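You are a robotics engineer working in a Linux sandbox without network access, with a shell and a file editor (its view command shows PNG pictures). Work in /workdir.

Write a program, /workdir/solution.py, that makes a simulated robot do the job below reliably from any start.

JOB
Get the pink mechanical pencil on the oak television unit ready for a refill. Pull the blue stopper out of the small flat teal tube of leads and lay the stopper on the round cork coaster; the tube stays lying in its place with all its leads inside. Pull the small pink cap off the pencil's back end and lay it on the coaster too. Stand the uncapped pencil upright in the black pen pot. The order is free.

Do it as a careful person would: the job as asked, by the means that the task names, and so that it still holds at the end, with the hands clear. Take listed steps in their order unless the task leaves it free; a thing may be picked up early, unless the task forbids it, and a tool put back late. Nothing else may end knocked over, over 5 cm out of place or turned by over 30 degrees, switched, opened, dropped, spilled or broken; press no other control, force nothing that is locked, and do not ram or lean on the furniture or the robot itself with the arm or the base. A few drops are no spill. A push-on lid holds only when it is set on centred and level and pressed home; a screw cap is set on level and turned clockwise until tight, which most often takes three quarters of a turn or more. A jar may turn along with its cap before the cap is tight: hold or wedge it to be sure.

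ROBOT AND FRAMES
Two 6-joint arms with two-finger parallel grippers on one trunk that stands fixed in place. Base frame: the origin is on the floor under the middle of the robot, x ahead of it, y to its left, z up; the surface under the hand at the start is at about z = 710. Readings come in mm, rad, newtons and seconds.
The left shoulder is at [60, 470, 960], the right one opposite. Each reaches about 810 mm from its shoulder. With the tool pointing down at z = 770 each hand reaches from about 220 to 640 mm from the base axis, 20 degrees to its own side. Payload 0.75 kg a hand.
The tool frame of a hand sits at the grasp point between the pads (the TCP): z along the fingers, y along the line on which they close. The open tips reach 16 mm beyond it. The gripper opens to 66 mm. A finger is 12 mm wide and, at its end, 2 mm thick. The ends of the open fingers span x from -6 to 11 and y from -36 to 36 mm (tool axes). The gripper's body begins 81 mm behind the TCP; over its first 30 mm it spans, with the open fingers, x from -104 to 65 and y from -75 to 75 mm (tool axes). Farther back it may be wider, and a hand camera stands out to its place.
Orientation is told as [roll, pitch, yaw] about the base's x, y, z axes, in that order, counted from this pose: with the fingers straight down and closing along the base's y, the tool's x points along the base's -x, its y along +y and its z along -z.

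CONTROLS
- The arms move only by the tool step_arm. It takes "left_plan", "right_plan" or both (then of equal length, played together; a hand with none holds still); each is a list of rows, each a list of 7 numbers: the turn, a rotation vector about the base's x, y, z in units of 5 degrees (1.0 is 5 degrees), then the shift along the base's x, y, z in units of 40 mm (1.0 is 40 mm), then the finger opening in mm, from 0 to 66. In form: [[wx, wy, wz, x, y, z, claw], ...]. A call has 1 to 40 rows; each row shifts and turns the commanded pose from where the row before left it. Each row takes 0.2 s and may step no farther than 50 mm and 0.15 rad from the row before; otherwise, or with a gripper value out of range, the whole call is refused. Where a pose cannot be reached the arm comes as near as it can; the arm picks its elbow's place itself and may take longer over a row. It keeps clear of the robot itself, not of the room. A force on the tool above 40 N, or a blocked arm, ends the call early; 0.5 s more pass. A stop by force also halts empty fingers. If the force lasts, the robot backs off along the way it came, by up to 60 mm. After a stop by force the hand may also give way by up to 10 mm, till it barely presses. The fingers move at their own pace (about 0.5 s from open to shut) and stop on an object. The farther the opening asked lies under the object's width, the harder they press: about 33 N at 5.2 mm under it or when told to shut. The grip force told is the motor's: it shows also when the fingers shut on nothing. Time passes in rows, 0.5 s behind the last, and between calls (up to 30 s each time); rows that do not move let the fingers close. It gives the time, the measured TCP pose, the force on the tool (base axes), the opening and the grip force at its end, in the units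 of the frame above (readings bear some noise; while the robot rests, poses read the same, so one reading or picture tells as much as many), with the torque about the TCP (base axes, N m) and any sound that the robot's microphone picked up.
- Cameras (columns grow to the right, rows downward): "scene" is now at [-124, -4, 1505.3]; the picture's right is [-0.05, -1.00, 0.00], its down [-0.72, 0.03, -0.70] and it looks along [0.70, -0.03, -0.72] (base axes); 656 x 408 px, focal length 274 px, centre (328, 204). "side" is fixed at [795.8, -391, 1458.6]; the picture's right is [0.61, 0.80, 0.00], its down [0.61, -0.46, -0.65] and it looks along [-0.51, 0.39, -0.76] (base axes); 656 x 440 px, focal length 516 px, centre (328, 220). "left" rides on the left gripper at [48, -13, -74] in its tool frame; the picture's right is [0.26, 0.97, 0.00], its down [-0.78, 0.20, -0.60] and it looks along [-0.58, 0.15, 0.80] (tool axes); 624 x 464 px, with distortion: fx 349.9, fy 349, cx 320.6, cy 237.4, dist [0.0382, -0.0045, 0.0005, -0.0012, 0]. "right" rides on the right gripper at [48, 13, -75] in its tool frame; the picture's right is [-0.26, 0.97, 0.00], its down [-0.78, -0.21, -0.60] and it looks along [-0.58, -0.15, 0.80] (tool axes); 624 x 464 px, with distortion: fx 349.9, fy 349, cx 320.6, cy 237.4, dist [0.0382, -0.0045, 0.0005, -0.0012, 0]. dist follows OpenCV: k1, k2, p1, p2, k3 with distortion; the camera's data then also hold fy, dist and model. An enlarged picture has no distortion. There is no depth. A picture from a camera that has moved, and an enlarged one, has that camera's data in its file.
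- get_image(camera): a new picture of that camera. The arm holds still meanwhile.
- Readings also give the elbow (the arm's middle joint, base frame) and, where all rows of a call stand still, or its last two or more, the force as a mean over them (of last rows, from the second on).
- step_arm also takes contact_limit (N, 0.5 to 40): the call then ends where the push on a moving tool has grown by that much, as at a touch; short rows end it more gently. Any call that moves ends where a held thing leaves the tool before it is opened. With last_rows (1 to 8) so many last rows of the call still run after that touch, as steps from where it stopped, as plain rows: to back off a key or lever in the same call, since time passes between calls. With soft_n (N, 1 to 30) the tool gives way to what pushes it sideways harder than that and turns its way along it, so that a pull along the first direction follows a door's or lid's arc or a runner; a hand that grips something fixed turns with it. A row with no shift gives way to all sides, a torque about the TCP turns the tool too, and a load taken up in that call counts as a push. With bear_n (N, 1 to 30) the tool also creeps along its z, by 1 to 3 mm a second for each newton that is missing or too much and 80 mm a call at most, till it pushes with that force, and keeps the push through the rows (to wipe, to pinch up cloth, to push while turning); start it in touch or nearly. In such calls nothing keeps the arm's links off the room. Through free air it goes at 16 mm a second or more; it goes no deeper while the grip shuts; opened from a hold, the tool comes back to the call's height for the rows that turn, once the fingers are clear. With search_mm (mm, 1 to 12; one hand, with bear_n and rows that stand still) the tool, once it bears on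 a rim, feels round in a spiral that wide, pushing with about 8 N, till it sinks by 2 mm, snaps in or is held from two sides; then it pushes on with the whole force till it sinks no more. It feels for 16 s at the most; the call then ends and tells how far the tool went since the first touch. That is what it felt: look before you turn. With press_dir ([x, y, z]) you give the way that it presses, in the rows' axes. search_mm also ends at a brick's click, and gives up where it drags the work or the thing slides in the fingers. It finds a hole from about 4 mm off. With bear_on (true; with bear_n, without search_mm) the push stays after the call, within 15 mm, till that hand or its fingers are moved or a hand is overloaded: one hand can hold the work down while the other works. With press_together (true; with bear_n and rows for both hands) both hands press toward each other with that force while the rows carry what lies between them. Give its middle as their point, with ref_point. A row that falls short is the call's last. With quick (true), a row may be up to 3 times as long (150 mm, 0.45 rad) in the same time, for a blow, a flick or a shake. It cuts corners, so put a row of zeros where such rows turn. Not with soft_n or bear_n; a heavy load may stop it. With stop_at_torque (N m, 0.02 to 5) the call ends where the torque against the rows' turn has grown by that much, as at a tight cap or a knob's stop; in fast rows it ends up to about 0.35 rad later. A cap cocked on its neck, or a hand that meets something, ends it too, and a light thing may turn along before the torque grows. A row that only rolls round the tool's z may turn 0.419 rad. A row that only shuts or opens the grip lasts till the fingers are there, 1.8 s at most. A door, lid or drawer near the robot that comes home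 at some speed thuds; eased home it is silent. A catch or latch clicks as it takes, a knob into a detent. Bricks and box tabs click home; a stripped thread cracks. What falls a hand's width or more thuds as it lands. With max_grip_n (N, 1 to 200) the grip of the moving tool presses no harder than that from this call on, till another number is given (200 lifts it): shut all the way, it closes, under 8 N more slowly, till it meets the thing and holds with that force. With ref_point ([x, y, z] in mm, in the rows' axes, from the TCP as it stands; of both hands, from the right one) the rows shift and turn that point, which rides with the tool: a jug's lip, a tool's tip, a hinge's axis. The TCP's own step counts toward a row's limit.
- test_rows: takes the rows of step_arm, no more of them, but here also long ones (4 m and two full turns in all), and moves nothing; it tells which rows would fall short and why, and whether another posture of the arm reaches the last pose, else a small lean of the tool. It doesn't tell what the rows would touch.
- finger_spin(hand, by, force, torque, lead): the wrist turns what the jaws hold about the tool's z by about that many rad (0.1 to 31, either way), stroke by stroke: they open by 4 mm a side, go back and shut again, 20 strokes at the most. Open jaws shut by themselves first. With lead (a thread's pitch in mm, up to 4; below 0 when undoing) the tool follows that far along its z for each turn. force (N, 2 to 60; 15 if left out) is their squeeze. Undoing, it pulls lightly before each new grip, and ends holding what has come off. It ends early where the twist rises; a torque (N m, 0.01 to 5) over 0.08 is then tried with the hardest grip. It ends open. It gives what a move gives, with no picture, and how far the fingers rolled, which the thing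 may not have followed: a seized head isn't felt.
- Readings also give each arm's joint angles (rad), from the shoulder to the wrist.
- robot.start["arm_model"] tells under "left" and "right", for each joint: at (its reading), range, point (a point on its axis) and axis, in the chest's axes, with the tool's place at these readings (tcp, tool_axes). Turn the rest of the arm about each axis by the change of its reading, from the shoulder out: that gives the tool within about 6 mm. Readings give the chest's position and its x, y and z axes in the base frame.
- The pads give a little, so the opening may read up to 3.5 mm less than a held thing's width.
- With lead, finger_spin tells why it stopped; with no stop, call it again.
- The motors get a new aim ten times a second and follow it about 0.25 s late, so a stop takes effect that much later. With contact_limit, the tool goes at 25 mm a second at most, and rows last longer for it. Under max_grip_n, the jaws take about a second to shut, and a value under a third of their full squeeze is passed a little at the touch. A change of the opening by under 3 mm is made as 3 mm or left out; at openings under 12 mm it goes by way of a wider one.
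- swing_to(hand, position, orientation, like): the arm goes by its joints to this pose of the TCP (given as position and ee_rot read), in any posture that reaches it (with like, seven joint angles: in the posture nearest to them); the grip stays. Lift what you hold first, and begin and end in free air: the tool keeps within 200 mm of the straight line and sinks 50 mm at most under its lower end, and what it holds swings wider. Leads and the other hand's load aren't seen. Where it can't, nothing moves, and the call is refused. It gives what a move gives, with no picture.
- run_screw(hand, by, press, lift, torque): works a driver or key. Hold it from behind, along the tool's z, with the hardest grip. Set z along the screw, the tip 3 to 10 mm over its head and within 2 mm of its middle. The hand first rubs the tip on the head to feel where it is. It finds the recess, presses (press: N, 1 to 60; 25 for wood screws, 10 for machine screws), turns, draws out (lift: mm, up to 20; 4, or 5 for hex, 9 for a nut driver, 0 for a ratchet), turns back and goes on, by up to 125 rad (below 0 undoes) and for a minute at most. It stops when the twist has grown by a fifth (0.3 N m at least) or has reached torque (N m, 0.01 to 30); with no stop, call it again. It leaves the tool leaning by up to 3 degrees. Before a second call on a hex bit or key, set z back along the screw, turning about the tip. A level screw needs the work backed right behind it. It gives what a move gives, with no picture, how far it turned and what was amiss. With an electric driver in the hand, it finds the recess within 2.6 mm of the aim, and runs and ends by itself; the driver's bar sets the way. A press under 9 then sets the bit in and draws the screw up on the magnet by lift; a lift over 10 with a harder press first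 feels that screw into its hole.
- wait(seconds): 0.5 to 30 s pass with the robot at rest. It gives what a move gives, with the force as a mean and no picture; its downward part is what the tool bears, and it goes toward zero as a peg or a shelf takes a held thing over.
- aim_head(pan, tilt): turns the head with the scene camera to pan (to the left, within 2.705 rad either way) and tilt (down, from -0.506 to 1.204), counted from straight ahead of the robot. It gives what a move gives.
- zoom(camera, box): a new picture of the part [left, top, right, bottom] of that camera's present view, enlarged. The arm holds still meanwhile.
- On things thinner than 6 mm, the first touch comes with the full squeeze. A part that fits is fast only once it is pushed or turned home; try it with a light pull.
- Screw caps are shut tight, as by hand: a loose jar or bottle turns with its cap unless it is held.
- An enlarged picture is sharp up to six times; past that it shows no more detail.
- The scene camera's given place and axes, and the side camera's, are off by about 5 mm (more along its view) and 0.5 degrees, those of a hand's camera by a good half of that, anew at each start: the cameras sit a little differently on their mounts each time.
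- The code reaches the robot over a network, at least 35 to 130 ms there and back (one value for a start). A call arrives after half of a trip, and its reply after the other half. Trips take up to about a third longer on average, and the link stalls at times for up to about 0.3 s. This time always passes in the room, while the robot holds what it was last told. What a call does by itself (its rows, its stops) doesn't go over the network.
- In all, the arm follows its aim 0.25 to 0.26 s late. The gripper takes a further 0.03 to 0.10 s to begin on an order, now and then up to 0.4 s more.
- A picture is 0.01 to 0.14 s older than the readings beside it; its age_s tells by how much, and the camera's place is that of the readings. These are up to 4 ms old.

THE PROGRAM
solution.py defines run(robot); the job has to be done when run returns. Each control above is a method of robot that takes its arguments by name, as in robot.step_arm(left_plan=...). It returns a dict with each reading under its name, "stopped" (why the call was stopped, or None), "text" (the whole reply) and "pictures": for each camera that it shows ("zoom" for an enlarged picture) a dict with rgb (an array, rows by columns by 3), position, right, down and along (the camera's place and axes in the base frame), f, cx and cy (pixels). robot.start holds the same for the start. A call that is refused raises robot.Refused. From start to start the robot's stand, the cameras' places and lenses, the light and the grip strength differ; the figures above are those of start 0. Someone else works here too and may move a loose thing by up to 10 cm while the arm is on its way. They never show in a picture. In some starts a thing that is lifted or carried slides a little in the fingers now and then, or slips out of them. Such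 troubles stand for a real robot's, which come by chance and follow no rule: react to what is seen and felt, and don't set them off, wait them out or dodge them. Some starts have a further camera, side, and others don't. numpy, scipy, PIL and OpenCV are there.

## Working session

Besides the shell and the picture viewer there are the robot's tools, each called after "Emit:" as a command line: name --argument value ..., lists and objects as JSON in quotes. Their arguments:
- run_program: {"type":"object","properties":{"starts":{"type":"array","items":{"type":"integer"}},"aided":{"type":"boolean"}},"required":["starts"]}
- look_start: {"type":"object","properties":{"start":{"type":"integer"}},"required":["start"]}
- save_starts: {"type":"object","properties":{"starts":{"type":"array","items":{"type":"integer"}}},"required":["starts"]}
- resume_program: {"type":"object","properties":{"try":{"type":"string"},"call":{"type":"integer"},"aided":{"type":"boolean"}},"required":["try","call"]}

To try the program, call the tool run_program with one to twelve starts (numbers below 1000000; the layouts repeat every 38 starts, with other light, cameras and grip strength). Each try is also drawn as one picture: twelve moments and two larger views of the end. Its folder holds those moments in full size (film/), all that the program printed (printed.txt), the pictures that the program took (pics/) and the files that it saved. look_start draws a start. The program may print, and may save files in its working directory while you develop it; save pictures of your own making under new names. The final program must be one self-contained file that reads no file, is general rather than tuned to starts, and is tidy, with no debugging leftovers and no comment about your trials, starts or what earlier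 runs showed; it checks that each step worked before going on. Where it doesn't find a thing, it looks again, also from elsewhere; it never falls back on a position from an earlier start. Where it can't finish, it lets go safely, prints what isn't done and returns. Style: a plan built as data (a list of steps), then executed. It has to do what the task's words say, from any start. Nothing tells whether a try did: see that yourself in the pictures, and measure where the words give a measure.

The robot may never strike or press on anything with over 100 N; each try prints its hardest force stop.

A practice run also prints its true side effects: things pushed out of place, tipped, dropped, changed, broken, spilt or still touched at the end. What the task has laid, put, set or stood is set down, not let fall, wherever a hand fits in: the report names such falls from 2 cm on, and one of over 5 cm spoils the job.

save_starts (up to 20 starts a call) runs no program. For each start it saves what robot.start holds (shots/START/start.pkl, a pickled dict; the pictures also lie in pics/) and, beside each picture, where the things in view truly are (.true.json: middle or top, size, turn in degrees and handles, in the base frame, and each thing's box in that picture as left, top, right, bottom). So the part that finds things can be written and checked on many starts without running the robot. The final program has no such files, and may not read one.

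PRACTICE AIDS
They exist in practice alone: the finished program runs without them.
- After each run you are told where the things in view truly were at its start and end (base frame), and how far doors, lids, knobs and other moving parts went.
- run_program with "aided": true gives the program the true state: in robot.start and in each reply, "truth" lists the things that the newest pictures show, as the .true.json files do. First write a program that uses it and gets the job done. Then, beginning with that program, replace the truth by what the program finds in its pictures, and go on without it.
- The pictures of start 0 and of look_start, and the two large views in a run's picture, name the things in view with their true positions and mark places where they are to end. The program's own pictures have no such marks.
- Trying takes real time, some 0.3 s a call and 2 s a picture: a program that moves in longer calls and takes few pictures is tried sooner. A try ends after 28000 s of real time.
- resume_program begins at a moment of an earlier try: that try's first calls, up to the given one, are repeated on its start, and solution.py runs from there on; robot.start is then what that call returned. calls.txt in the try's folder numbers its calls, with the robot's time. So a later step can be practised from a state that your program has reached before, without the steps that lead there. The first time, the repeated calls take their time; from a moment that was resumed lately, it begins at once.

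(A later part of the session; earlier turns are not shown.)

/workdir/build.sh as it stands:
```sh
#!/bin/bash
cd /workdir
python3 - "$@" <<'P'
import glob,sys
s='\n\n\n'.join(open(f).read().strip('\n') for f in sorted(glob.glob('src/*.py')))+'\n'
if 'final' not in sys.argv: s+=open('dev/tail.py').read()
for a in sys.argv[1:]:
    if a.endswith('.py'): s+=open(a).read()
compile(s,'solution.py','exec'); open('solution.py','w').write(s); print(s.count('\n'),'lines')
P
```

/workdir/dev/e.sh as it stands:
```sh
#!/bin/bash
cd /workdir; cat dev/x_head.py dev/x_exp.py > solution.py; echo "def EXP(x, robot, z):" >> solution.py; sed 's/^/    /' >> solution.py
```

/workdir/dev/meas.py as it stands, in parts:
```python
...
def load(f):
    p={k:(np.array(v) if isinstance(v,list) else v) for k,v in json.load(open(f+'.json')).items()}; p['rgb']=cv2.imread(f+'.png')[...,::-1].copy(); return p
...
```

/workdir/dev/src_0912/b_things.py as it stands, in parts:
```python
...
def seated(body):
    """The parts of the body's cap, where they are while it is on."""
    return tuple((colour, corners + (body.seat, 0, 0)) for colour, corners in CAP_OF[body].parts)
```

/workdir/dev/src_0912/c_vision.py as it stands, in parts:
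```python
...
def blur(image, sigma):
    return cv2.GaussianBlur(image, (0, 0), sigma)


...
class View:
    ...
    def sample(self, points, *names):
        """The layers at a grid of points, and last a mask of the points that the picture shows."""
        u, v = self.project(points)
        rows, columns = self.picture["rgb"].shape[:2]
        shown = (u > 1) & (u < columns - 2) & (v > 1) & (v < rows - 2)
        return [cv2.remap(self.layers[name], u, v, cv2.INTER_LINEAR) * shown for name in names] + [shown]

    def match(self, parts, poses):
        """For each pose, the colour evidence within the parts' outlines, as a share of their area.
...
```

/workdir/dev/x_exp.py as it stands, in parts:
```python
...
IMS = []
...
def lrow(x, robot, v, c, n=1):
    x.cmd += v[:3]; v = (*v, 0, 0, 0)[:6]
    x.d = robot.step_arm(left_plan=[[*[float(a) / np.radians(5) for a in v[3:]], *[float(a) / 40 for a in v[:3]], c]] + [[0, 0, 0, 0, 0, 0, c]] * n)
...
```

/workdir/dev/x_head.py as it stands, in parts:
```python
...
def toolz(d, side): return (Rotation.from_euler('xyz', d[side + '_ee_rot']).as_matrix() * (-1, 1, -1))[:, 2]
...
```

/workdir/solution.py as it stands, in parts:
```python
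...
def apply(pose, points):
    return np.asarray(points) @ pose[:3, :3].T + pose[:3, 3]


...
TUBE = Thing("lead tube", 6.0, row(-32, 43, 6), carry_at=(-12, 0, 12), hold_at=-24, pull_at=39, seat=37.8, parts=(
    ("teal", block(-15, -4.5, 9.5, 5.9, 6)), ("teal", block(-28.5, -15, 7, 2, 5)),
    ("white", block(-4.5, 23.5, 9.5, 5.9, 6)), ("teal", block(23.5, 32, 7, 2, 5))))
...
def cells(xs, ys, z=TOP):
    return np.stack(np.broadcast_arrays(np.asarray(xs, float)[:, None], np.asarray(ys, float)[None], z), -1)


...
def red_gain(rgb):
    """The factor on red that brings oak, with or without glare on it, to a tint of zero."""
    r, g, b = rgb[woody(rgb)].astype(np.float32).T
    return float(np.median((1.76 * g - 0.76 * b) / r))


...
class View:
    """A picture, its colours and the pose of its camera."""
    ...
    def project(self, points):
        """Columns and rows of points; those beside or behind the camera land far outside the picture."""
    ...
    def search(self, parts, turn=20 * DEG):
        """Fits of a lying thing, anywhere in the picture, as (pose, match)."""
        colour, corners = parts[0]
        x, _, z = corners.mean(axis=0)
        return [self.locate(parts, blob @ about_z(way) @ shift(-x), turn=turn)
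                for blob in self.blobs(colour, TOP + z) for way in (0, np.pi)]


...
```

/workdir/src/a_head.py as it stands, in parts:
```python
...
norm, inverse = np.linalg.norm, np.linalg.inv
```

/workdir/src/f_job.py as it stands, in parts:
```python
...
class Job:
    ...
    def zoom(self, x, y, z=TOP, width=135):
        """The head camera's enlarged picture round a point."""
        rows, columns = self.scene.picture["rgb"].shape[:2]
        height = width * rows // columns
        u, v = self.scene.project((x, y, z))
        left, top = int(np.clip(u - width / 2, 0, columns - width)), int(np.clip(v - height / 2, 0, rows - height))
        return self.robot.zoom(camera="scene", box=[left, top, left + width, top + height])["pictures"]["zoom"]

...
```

View /workdir/dev/ends.png

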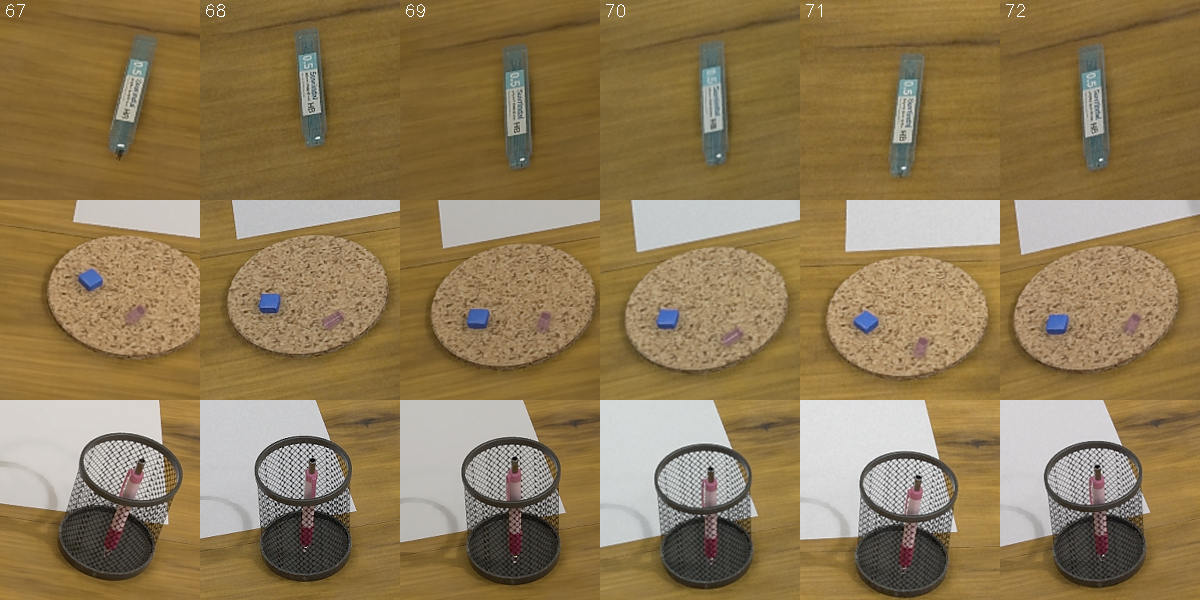

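```bash
cd /workdir && python3 - <<'E'
import glob, json, collections, re
L=collections.defaultdict(list)
for d in glob.glob('shots/*'):
    s=int(d.split('/')[-1]); t={}
    for j in glob.glob(d+'/pics/*.true.json'):
        x=json.load(open(j))
        for o in (x if isinstance(x,list) else x.get('things',x.get('truth',[]))):
            t[o['name']]=o.get('middle') or o.get('top')
    L[str([np and 0 for np in ()])+str((t.get('lead tube'),t.get('pen pot')))].append(s)
for k,v in L.items(): print(k,sorted(v))
E
python3 - <<'E'
import sys,glob,json,cv2,numpy as np
out=[]
for run in ('105_start67','105_start68'):
  for j in sorted(glob.glob(f'/workdir/runs/{run}/pics/*_zoom.json'))[-4:][:1]:
    c=json.load(open(j)); im=cv2.imread(j[:-5]+'.png')
    p=np.array((455,118,713))-c['position']; z=p@c['along']; u=c['cx']+c['f']*(p@c['right'])/z; v=c['cy']+c['f']*(p@c['down'])/z
    k=500/(80*c['f']/z); M=np.float32([[k,0,250-k*u],[0,k,250-k*v]])
    out.append((255*(cv2.warpAffine(im,M,(500,500),flags=cv2.INTER_CUBIC)/255.)**0.7).astype(np.uint8))
cv2.imwrite('/workdir/dev/ends.png',np.hstack(out))
E
```

```text
[](None, None) [0, 1, 2, 3, 4, 5, 6, 7, 8, 9, 10, 11, 12, 13, 14, 15, 16, 17, 18, 19, 20, 21, 22, 23, 24, 25, 26, 27, 28, 29, 30, 31, 32, 33, 34, 35, 36, 37]
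```

View /workdir/dev/ends.png

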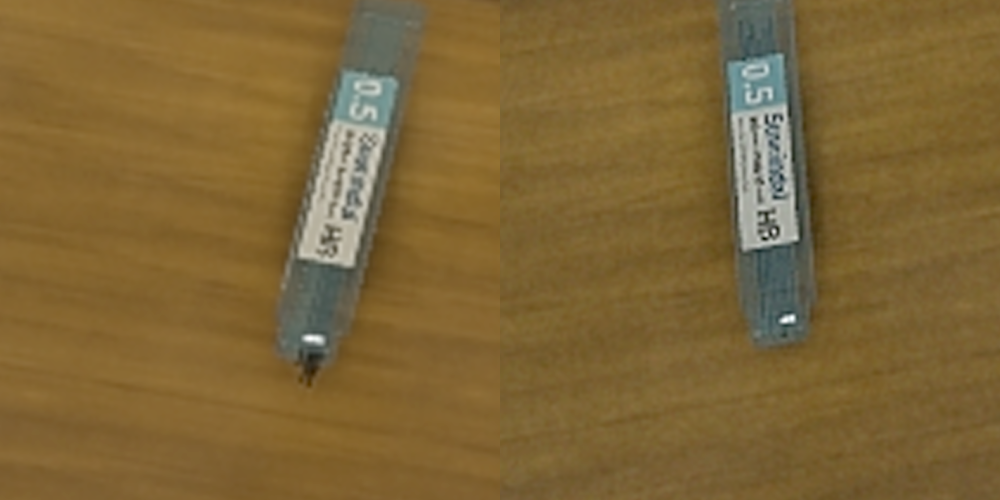

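```bash
cd /workdir && head -3 runs/105_start67/calls.txt | cut -c1-200; sed -n 88,125p runs/105_start67/calls.txt | cut -c1-110; cat dev/x_head.py; ls runs/105_start67/pics/*.png | xargs -n1 basename | tr '\n' ' '; f=$(ls shots/3/pics/*.true.json | head -1); head -c 500 $f
```

```text
1 3.5 s step_arm
2 4.9 s step_arm
3 8.5 s step_arm
88 139.8 s zoom
89 140.6 s step_arm
90 142.6 s step_arm
91 144.2 s step_arm
92 144.3 s get_image
93 146.1 s step_arm
94 147.7 s step_arm
95 147.8 s get_image
96 149.0 s step_arm
97 150.6 s step_arm
98 152.1 s step_arm
99 153.6 s step_arm
100 155.1 s step_arm
101 155.1 s get_image
102 157.7 s step_arm
103 158.5 s step_arm
104 159.3 s step_arm
105 160.1 s step_arm
106 160.9 s step_arm
107 161.7 s step_arm
108 162.5 s step_arm
109 163.3 s step_arm
110 164.2 s step_arm
111 165.0 s step_arm
112 165.8 s step_arm
113 166.6 s step_arm
114 167.5 s step_arm
115 169.7 s step_arm
116 171.9 s step_arm
117 173.9 s step_arm
118 177.4 s step_arm
119 178.8 s step_arm
120 183.1 s step_arm
121 184.9 s step_arm
122 186.7 s step_arm
123 188.6 s step_arm
124 190.4 s step_arm
125 192.2 s step_arm
import numpy as np
np.set_printoptions(precision=1, suppress=True)
class X:
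    def __init__(s, robot): s.r = robot; s.d = robot.start; s.cmd = np.array(s.d['left_position'], float); s.w = 0
    def show(s, w):
        d = s.d; L, R = np.array(d['left_position']), np.array(d['right_position'])
        print(w, L, np.round(d['left_contact_force']).astype(int), '|', R, np.round(d['right_contact_force']).astype(int), 'd%.1f' % np.linalg.norm(L - R), d['left_opening'], d['right_opening'], (d.get('stopped') or '')[:70], 'POP' if 'pop' in d.get('text', '') else '')
        return 'pop' in d.get('text', '') or bool(d.get('stopped'))
    def go(s, w, l=None, r=None, **k):
        a = {n: [[*np.array(v[3:] or (0, 0, 0), float) / np.radians(5), *np.array(v[:3]) / 40, 0.0] for v in p] for n, p in (('left_plan', l), ('right_plan', r)) if p}
        a = {n: [[float(x) for x in row] for row in p] for n, p in a.items()}
        s.d = s.r.step_arm(**a, **k); return s.show(w)
    def swing(s, mm):
        rel = s.cmd[:2] - (60, 470); a = mm / np.linalg.norm(rel); c, n = np.cos(a), np.sin(a)
        d = np.array([c * rel[0] - n * rel[1], n * rel[0] + c * rel[1]]) - rel; s.cmd[:2] += d; s.w += mm
        return (d[0], d[1], 0, 0, 0, a)
from scipy.spatial.transform import Rotation
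def toolz(d, side): return (Rotation.from_euler('xyz', d[side + '_ee_rot']).as_matrix() * (-1, 1, -1))[:, 2]
def yaws(d): return np.degrees([d['left_ee_rot'][2], d['right_ee_rot'][2] + np.pi])
000_left.png 000_right.png 000_scene.png 000_side.png 006_zoom.png 007_zoom.png 008_zoom.png 009_zoom.png 014_left.png 022_right.png 026_zoom.png 027_zoom.png 028_zoom.png 029_zoom.png 036_zoom.png 041_left.png 044_left.png 051_left.png 068_zoom.png 080_zoom.png 081_zoom.png 082_zoom.png 083_zoom.png 087_zoom.png 092_left.png 095_left.png 102_left.png 109_zoom.png 113_right.png 117_right.png 124_right.png 157_zoom.png 171_zoom.png 172_zoom.png 173_zoom.png 174_zoom.png 179_zoom.png 183_left.png 187_left.png 193_left.png 208_zoom.png 220_zoom.png 221_zoom.png 222_zoom.png 223_zoom.png 227_zoom.png 232_left.png 235_left.png 241_left.png 256_zoom.png 266_zoom.png 267_zoom.png 268_zoom.png 269_zoom.png 273_zoom.png 277_right.png 280_right.png 287_right.png 297_zoom.png 306_zoom.png 307_zoom.png 308_zoom.png 309_zoom.png 314_zoom.png 318_left.png 321_left.png 327_left.png 332_zoom.png 336_right.png 339_right.png 345_right.png 369_zoom.png 377_zoom.png 378_zoom.png 379_zoom.png 380_zoom.png 385_zoom.png 389_left.png 392_left.png 398_left.png 412_zoom.png 422_zoom.png 423_zoom.png 424_zoom.png 425_zoom.png 429_zoom.png 433_right.png 436_right.png 442_right.png 471_zoom.png 491_zoom.png 492_zoom.png 493_zoom.png 494_zoom.png {"time_s": 0.0, "things": [{"name": "lead tube", "centre": [465.0, 120.0, 713.0], "size": [12.0, 6.0, 71.0], "yaw": -90.0, "tilt": 90, "foot_top_z": [710.0, 716.0], "box": [301, 145, 320, 195]}, {"name": "pink pencil button", "centre": [519.0, -129.0, 715.0], "handles": [[519.0, -140.0, 715.0]], "moves": "slides", "axis": [0.0, 1.0, 0.01], "now": -0.0, "shut_open": [0.0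, 3.0]}, {"name": "mechanical pencil", "centre": [520.0, -61.0, 716.0], "size": [13.0, 11.0, 122.0], "yaw": 0.0, "tilt": 90, "fo
```

```bash
cd /workdir && python3 - <<'E'
import glob, json, collections, re
L=collections.defaultdict(list)
for d in glob.glob('shots/*'):
    s=int(d.split('/')[-1]); t={}
    for j in glob.glob(d+'/pics/*.true.json'):
        for o in json.load(open(j))['things']: t[o['name']]=o.get('centre')
    L[str((t.get('lead tube'),t.get('pen pot')))].append(s)
for k,v in L.items(): print(k,sorted(v))
import cv2, numpy as np
out=[]
for n,pt in ((26,(455,118)),(80,(455,110)),(171,(460,135)),(220,(460,135)),(266,(455,118))):
    j=f'runs/105_start67/pics/{n:03d}_zoom.json'
    c=json.load(open(j)); im=cv2.imread(j[:-5]+'.png')
    p=np.array((*pt,713))-c['position']; z=p@c['along']; u=c['cx']+c['f']*(p@c['right'])/z; v=c['cy']+c['f']*(p@c['down'])/z
    k=300/(130*c['f']/z); M=np.float32([[k,0,150-k*u],[0,k,150-k*v]])
    out.append((255*(cv2.warpAffine(im,M,(300,300),flags=cv2.INTER_CUBIC)/255.)**0.7).astype(np.uint8))
cv2.imwrite('dev/ends.png',np.hstack(out))
E
cat dev/tail.py | head -80
```

```text
([465.0, 120.0, 713.0], [640.0, -150.0, 759.0]) [3, 7, 11, 15, 19, 23, 25, 27, 28, 29, 30, 31, 32, 33, 34, 35, 36, 37]
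([415.0, 120.0, 713.0], [590.0, -150.0, 759.0]) [0, 4, 8, 12, 16, 20]
([465.0, 170.0, 713.0], [640.0, -100.0, 759.0]) [1, 5, 9, 13, 17, 21]
([515.0, 120.0, 713.0], [690.0, -150.0, 759.0]) [2, 6, 10, 14, 18, 22, 24, 26]


# ======== development tracer
import pickle, traceback, time
np.set_printoptions(linewidth=220, suppress=True, precision=1)
_T = dict(f=None, robot=None, n=0, truth={}, views=[], job=None)
def note(*a):
    if _T['f'] is None: _T['f'] = open('trace.txt', 'w')
    print('#%d' % _T['n'], *a, file=_T['f'], flush=True)
def _xyh(p): return '(%.1f,%.1f,%.1f,%.1f°)' % (*p[:3, 3], heading_of(p) / DEG)
def _tw(t): return '%s %s°' % (t[:3], t[3:] / DEG)
class _R:
    def __init__(s, r): s.r = r; s.start = r.start; s.Refused = r.Refused
    def __getattr__(s, k):
        f = getattr(s.r, k)
        def g(**kw):
            _T['n'] += 1
            r = f(**kw)
            for t in r.get('truth') or []: _T['truth'][t['name']] = (_T['n'], t)
            _T['last'] = r
            if r.get('stopped'): note('STOPPED', r['stopped'])
            for l in r['text'].split('\n'):
                if k == 'step_arm' and not l.startswith(('clock', 'left_', 'right_', 'chest', 'head pan', 'stops so far', 'left joints', 'right joints', 'truth')): note('TEXT', l[:250])
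            return r
        return g
def _wrap(cls, name, before=None, after=None):
    f = getattr(cls, name)
    def g(self, *a, **k):
        c = before(self, *a, **k) if before else None
        r = f(self, *a, **k)
        if after: after(self, r, c, *a, **k)
        return r
    setattr(cls, name, g)
def _follow(self, r, c, path, free=True):
    rd = self.readings
    note('  ', self.side[0], 'n%d' % len(path), 'F' if free else 'c', _xyh(self.tips), 'miss', _tw(twist_between(self.tips_at(path[-1]), self.tips)), 'sag', (self.sag * 1e3).round().astype(int), 'w%.0f' % (self.play[1] * 1e3), 'F', np.round(rd[self.side + '_contact_force']).astype(int), 'o', self.opening,
         *(('other', _xyh(o.tips), np.round(rd[o.side + '_contact_force']).astype(int), o.opening) for o in _T['job'].arms if o is not self and o.claw == SHUT), 't%.0f' % rd['clock'])
_wrap(Arm, 'follow', after=_follow)
_wrap(Arm, 'set_claw', after=lambda s, r, c, *a: note('claw', s.side[0], np.round(a, 1), '->', s.opening, s.readings[s.side + '_grasp_force'], _xyh(s.tips)))
_wrap(Arm, 'learn', before=lambda s, seen, cov: note('learn', s.side[0], _tw(twist_between(s.tips, seen)), 'sd', np.sqrt(np.diag(cov))[:3]))
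_wrap(TableMap, 'align', after=lambda s, r, c, *a: note('align cc %.2f' % r[1]))
def _keep(kind, view, **k):
    _T['views'].append(dict(kind=kind, n=_T['n'], picture=view.picture, pose=view.pose.copy(), truth=dict(_T['truth']), **k))
def _loc(view, r, c, parts, guess, *a, **k):
    if _T.get('refit'): note('locate %.2f' % r[1], _xyh(r[0]), 'moved', _xyh(inverse(guess) @ r[0])); _keep('hand', view, guess=guess, found=r, parts=parts)
_wrap(View, 'locate', after=_loc)
_wrap(Job, 'refit', before=lambda *a: _T.update(refit=1), after=lambda *a: _T.update(refit=0))
_wrap(Arm, 'send', after=lambda s, r, c, aims, claws=None, **k: _T['views'].append(dict(kind='send', n=_T['n'], side=s.side, aims=np.array(aims), q=s.joints, q0=c, claws=claws)), before=lambda s, *a, **k: s.joints)
_wrap(Job, 'take', before=lambda s, arm, thing, g, h: note('TAKE', arm.side, thing.name, _xyh(s.poses[thing]), 'x%.0f f%.0f l%.0f' % (g[0, 3], heading_of(g) / DEG, np.arcsin(g[2, 0]) / DEG), np.round(arm.joints_to(s.poses[thing] @ g)[0] * 100)))
_wrap(Job, 'set_down', before=lambda s, arm, spot: note('SET', arm.side, arm.load.thing.name, _xyh(spot), np.round(arm.joints_to(spot @ arm.load.held)[0] * 100)))
_wrap(Job, 'pull_apart', before=lambda s, b: (note('PULL', b.name, '%.2f %.2f' % tuple(a.along_reach(s.poses[b]) for a in s.arms)), _T.update(pull=1)), after=lambda *a: _T.update(pull=0))
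_wrap(Arm, 'send', after=lambda s, *a, **k: _T.get('pull') and s.claw == SHUT and note('   pull', *('%s %s o%.1f' % (_xyh(a.tips), np.round(s.readings[a.side + '_contact_force']).astype(int), a.opening) for a in _T['job'].arms), 'd%.1f' % distance(s.tips, s.other.tips)))
_wrap(Arm, 'tug', before=lambda s, q: note('TUG', _tw(twist_between(s.tips, s.tips_at(q))), np.round((q - s.joints) * 100)), after=lambda s, *a: note('   pull', *('%s %s o%.1f' % (_xyh(a.tips), np.round(s.readings[a.side + '_contact_force']).astype(int), a.opening) for a in _T['job'].arms), np.round(s.joints * 100)))
_wrap(Job, 'look_from', before=lambda s, arm, *a: note('LOOK', arm.side, a))
_wrap(Job, 'calibrate', after=lambda s, r, c, arm: note('CAL', arm.side, arm.errors[:6] * 1e3, arm.errors[6:9], arm.mount[:3, 3]))
def _survey(s, r, c):
    note('SURVEY', *('%s%s' % (t.name, _xyh(p)) for t, p in s.poses.items()), [b.name for b in s.capped if s.capped[b]])
    if _T['truth']: note('TRUTH', *('%s(%.0f,%.0f,%.0f y%.0f t%.0f)' % (k.replace('mechanical ', '').replace('fine pencil ', ''), *t['centre'], t.get('yaw', 0), t.get('tilt', 0)) for k, (n, t) in _T['truth'].items() if n > _T['n'] - 4 and 'button' not in k))
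    for v in s.map.views: _keep('scene', v, poses={t.name: p for t, p in s.poses.items()})
_wrap(Job, 'survey', after=_survey, before=lambda s: _T.update(refit=0))
_wrap(Job, '__init__', after=lambda s, r, c, robot: _T.update(job=s))
_run, _print = run, print
def run(robot):
    t = time.time()
    try: _run(_R(robot))
    except Exception: print(traceback.format_exc()[-1500:])
    finally:
        for a in _T['job'].arms: note('END', a.side, a.errors[:6] * 1e3, a.errors[6:9])
        note('real %.0f s, cpu %.0f' % (time.time() - t, time.process_time()))
        pickle.dump(_T['views'], open('views.pkl', 'wb'))
_ti = Trouble.__init__
def _tinit(s, *a): _ti(s, *a); _T.update(pull=0); note('TROUBLE', *a)
Trouble.__init__ = _tinit
```

View /workdir/dev/ends.png

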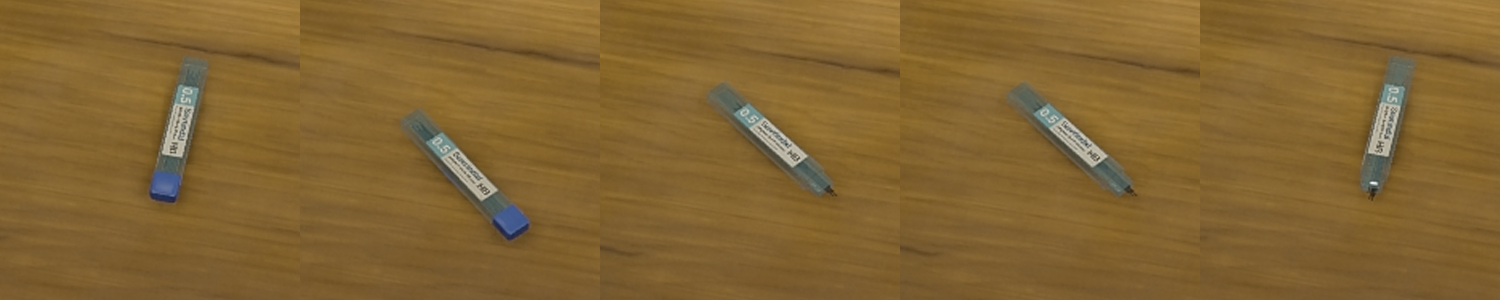

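```bash
cd /workdir && cat >> dev/x_exp.py <<'E'
def shot(robot, x, pt, half=45, cam='scene'):
    c = SC.setdefault(cam, None) or robot.get_image(camera=cam)['pictures'][cam]; SC[cam] = c
    p = np.array(pt) - c['position']; z = p @ c['along']; u = c['cx'] + c['f'] * (p @ c['right']) / z; v = c['cy'] + c['f'] * (p @ c['down']) / z
    h = half * c['f'] / z
    im = robot.zoom(camera=cam, box=[int(u - h), int(v - h), int(u + h), int(v + h)])['pictures']['zoom']['rgb']
    IMS.append(cv2.resize(im, (300, 300), interpolation=cv2.INTER_AREA))
    ims = IMS + [IMS[0] * 0] * (-len(IMS) % 5)
    cv2.imwrite('z.png', (255 * (np.vstack([np.hstack(ims[i:i + 5]) for i in range(0, len(ims), 5)])[..., ::-1] / 255.) ** 0.6).astype(np.uint8))
SC = {}
E
dev/e.sh <<'E'
u = np.array(x.d['right_position']) - x.d['left_position']; u[2] = 0; u /= np.linalg.norm(u); ax = np.cross(u, (0, 0, 1))
print(u, toolz(x.d, 'left'), x.d['left_joint angles'])
R = Rotation.from_euler('xyz', x.d['left_ee_rot']).as_matrix() * (-1, 1, -1); print(R[:, 0])
def look(t):
    Rn = Rotation.from_euler('xyz', x.d['left_ee_rot']).as_matrix() * (-1, 1, -1); d = Rn @ R.T @ u
    shot(robot, x, np.array(x.d['left_position']) + 14 * Rn[:, 2] + 40 * d); print(t, 'tilt %.0f' % np.degrees(np.arcsin(d[2])), x.d['left_opening'])
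look(0)
for i in range(4): lrow(x, robot, (0, 0, 14), 0, 1)
look(0)
for a in (15, 7, 7, 7, 7, 7):
    for k in range(2): lrow(x, robot, (0, 0, 2, *(ax * np.radians(a) / 2)), 0, 1)
    look(a)
E
```

```text
(no output)
```

Emit:
resume_program --try "105_start67" --call 114

```text
start 67: the program ran to its end; ended at 185 s after 25 calls; force stops 0; side effects: lead tube was pushed out of place; lead tube is still touched; lead tube/cap is still touched; picture: runs/106_start67/film.png
truly, at the start (base frame, mm): lead tube middle [465.0, 120.0, 713.0], turned -90.0 degrees; pink pencil button middle [519.0, -129.0, 715.0], slid to -0.0 (shut 0.0, open 3.0); mechanical pencil middle [520.0, -61.0, 716.0], turned 0.0 degrees; pen pot middle [640.0, -150.0, 759.0], turned -90.0 degrees; lead tube cap middle [430.0, 120.0, 713.0], turned -90.0 degrees; coaster middle [610.0, 50.0, 713.0], turned -90.0 degrees
truly, at the end (base frame, mm): lead tube middle [465.0, 143.0, 819.0], turned -36.0 degrees; pink pencil button middle [519.0, -129.0, 715.0], slid to -0.0 (shut 0.0, open 3.0); mechanical pencil middle [520.0, -61.0, 716.0], turned 0.0 degrees; pen pot middle [640.0, -150.0, 759.0], turned -90.0 degrees; lead tube cap middle [339.0, -6.0, 727.0], turned -38.0 degrees; fine pencil lead middle [465.0, 144.0, 816.0], turned -35.0 degrees; fine pencil lead middle [465.0, 144.0, 816.0], turned -35.0 degrees; fine pencil lead middle [466.0, 143.0, 816.0], turned -32.0 degrees; fine pencil lead middle [466.0, 143.0, 816.0], turned -34.0 degrees; fine pencil lead middle [467.0, 143.0, 816.0], turned -32.0 degrees; fine pencil lead middle [467.0, 142.0, 816.0], turned -33.0 degrees; coaster middle [610.0, 50.0, 713.0], turned -90.0 degrees;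 book middle [442.0, -24.0, 487.0], turned -90.0 degrees; book middle [442.0, 12.0, 487.0], turned -90.0 degrees; book middle [442.0, 48.0, 487.0], turned -90.0 degrees; book middle [442.0, 84.0, 487.0], turned -90.0 degrees
truly, parts that move: pink pencil button slides from 0 (shut) to 3 (open) mm: -0 at the start, -0 to -0 on the way, -0 at the end; wood door turns from 0 (shut) to 100 (open) degrees: 0 at the start, 0 to 0 on the way, 0 at the end
start [485.  170.7 730.4] [ 4 -5  6] | [337.3  -7.7 743. ] [ 7 13 -8] d231.9 11.0 11.0  POP
[55.  43.7]
[-0.6 -0.8  0. ] [-0.3 -0.3 -0.9] [0.456, 0.976, 0.0, 1.187, 0.475, 1.122, 1.169]
[-0.5 -0.7  0.4]
0 tilt -0 11.0
0 tilt -0 11.0
15 tilt 14 11.0
7 tilt 21 11.0
7 tilt 28 11.0
7 tilt 35 11.0
7 tilt 42 11.0
7 tilt 49 11.0
```

View /workdir/runs/106_start67/z.png

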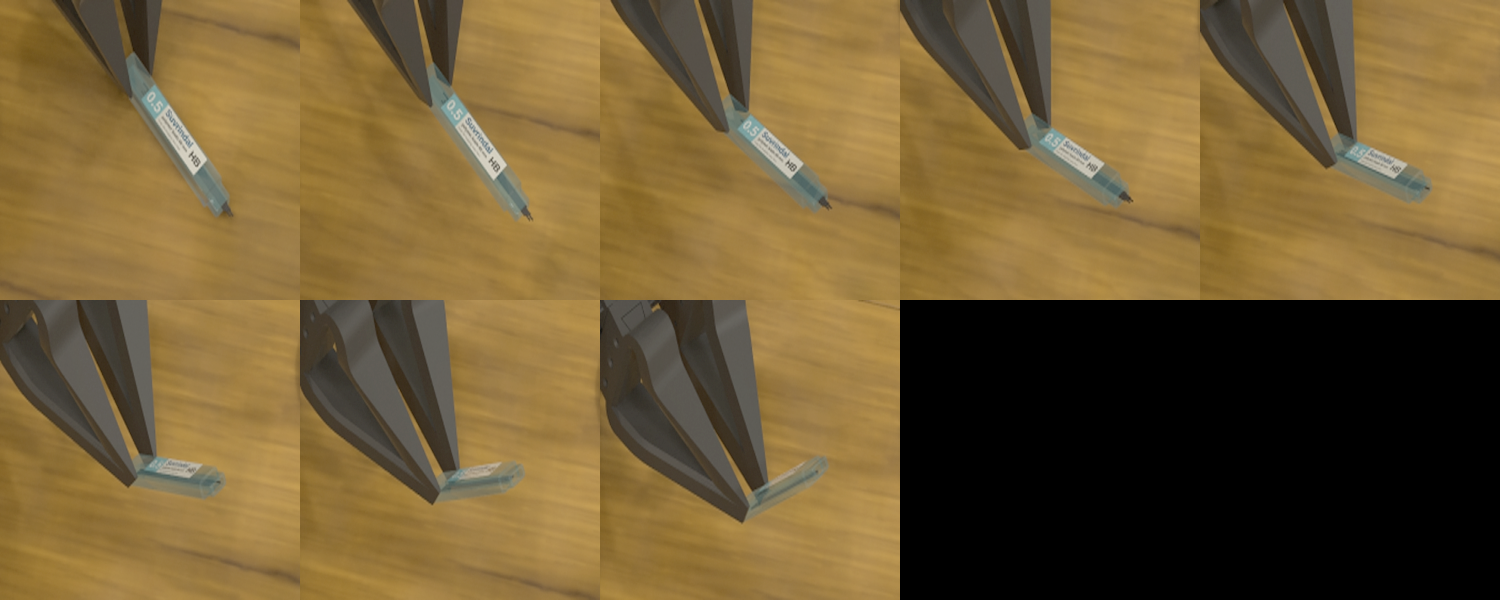

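```bash
cd /workdir && ./build.sh final >/dev/null && cp solution.py dev/sol.py && cat > dev/necks.py <<'E'
import sys, glob, json, cv2, numpy as np, os, pickle
sys.path.insert(0,'dev'); import sol as S
def load(j):
    c=json.load(open(j)); c['rgb']=cv2.imread(j[:-5]+'.png')[...,::-1].copy(); return c
out=[]
for d in sorted(glob.glob('runs/*_start*')):
    p=d+'/printed.txt'
    if not os.path.exists(p) or 'Done' not in open(p).read(): continue
    js=sorted(glob.glob(d+'/pics/*_zoom.json'))[-4:]
    if len(js)<4: continue
    pics=[load(j) for j in js]; gain=S.red_gain(np.vstack([q['rgb'] for q in pics]))
    fits=[(m,i,pose) for i,q in enumerate(pics) for pose,m in S.View(q,gain).search(S.TUBE.parts)]
    if not fits: continue
    m,i,pose=max(fits,key=lambda f:f[0]); out.append((d[5:],pics[i],gain,pose,m))
pickle.dump(out,open('dev/necks.pkl','wb')); print(len(out))
E
python3 dev/necks.py && cat > dev/necks2.py <<'E'
import sys, cv2, numpy as np, pickle
sys.path.insert(0,'dev'); import sol as S
ims=[]
for name,pic,gain,pose,m in pickle.load(open('dev/necks.pkl','rb')):
    v=S.View(pic,gain); u,w=v.project(S.apply(pose,S.cells(np.arange(24,54,.2),np.arange(-11,11,.2),3.0)))
    im=(255*(cv2.remap(pic['rgb'][...,::-1].copy(),u,w,cv2.INTER_CUBIC)/255.)**.7).astype(np.uint8)
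    for x in (38,43): im[int((x-24)*5),:8]=255
    cv2.putText(im,name.replace('_start','.'),(2,146),0,.4,(255,255,255),1); ims.append(im)
ims+=[ims[0]*0]*(-len(ims)%12)
cv2.imwrite('dev/ends.png',np.vstack([np.hstack(ims[i:i+12]) for i in range(0,len(ims),12)]))
E
python3 dev/necks2.py
```

```text
29
```

View /workdir/dev/ends.png

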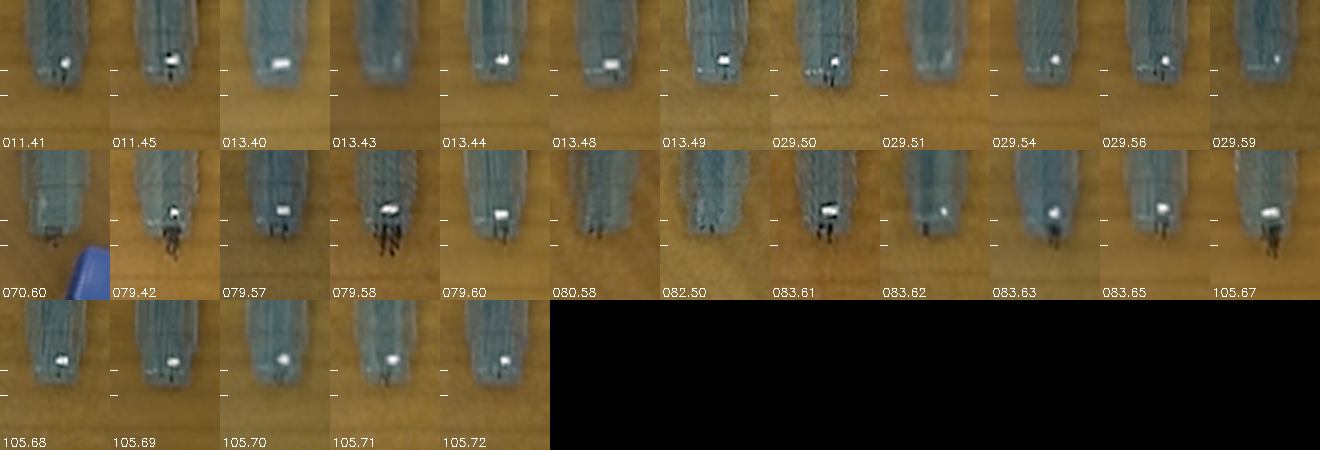

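```bash
cd /workdir && cat > dev/necks3.py <<'E'
import sys, glob, json, cv2, numpy as np, os, pickle
sys.path.insert(0,'dev'); import sol as S
def load(j):
    c=json.load(open(j)); c['rgb']=cv2.imread(j[:-5]+'.png')[...,::-1].copy(); return c
out=[]
for name,*_ in pickle.load(open('dev/necks.pkl','rb')):
    js=sorted(glob.glob(f'runs/{name}/pics/*_zoom.json')); ns=[int(j.split('/')[-1][:3]) for j in js]
    groups=[js[i:i+4] for i in range(len(js)-3) if ns[i+3]==ns[i]+3]
    for g in groups[2:]:
        pics=[load(j) for j in g]; gain=S.red_gain(np.vstack([q['rgb'] for q in pics])); views=[S.View(q,gain) for q in pics]
        fits=[(m,i,pose) for i,v in enumerate(views) for pose,m in v.search(S.TUBE.parts)]
        if not fits: continue
        m,i,pose=max(fits,key=lambda f:f[0])
        if views[i].match(S.seated(S.TUBE),pose[None])[0]>0.3: continue
        out.append((name,pics[i],gain,pose,m)); break
pickle.dump(out,open('dev/necks_w.pkl','wb')); print(len(out))
E
python3 dev/necks3.py; cat > dev/necks2.py <<'E'
import sys, cv2, numpy as np, pickle
sys.path.insert(0,'dev'); import sol as S
ims=[]
A=pickle.load(open('dev/necks.pkl','rb')); B={b[0]:b for b in pickle.load(open('dev/necks_w.pkl','rb'))}
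def measure(v,pic,pose):
    g=S.blur(pic['rgb'][...,1].astype(np.float32),.7); v.layers['green']=g
    r=[]
    for lo in (40,41,42):
        a=v.sample(S.apply(pose,S.cells(np.arange(lo,lo+2.1,.5),np.arange(-8,8.1,.5),2.0)),'green')[0].mean(axis=0)
        r.append(1-a[9:-9].min()/min(np.median(a[:8]),np.median(a[-8:])))
    return r
for a in A:
  for name,pic,gain,pose,m in (B.get(a[0],a),a):
    v=S.View(pic,gain); u,w=v.project(S.apply(pose,S.cells(np.arange(30,52,.2),np.arange(-10,10,.2),2.0)))
    im=(255*(cv2.remap(pic['rgb'][...,::-1].copy(),u,w,cv2.INTER_CUBIC)/255.)**.7).astype(np.uint8)
    for x in (40,44): im[int((x-30)*5),:8]=255
    cv2.putText(im,name.replace('_start','.'),(2,12),0,.4,(255,255,255),1)
    cv2.putText(im,'%d %d %d'%tuple(100*x for x in measure(v,pic,pose)),(2,105),0,.45,(255,255,255),1); ims.append(im)
ims+=[ims[0]*0]*(-len(ims)%12)
cv2.imwrite('dev/ends.png',np.vstack([np.hstack(ims[i:i+12]) for i in range(0,len(ims),12)]))
E
python3 dev/necks2.py
```

```text
28
```

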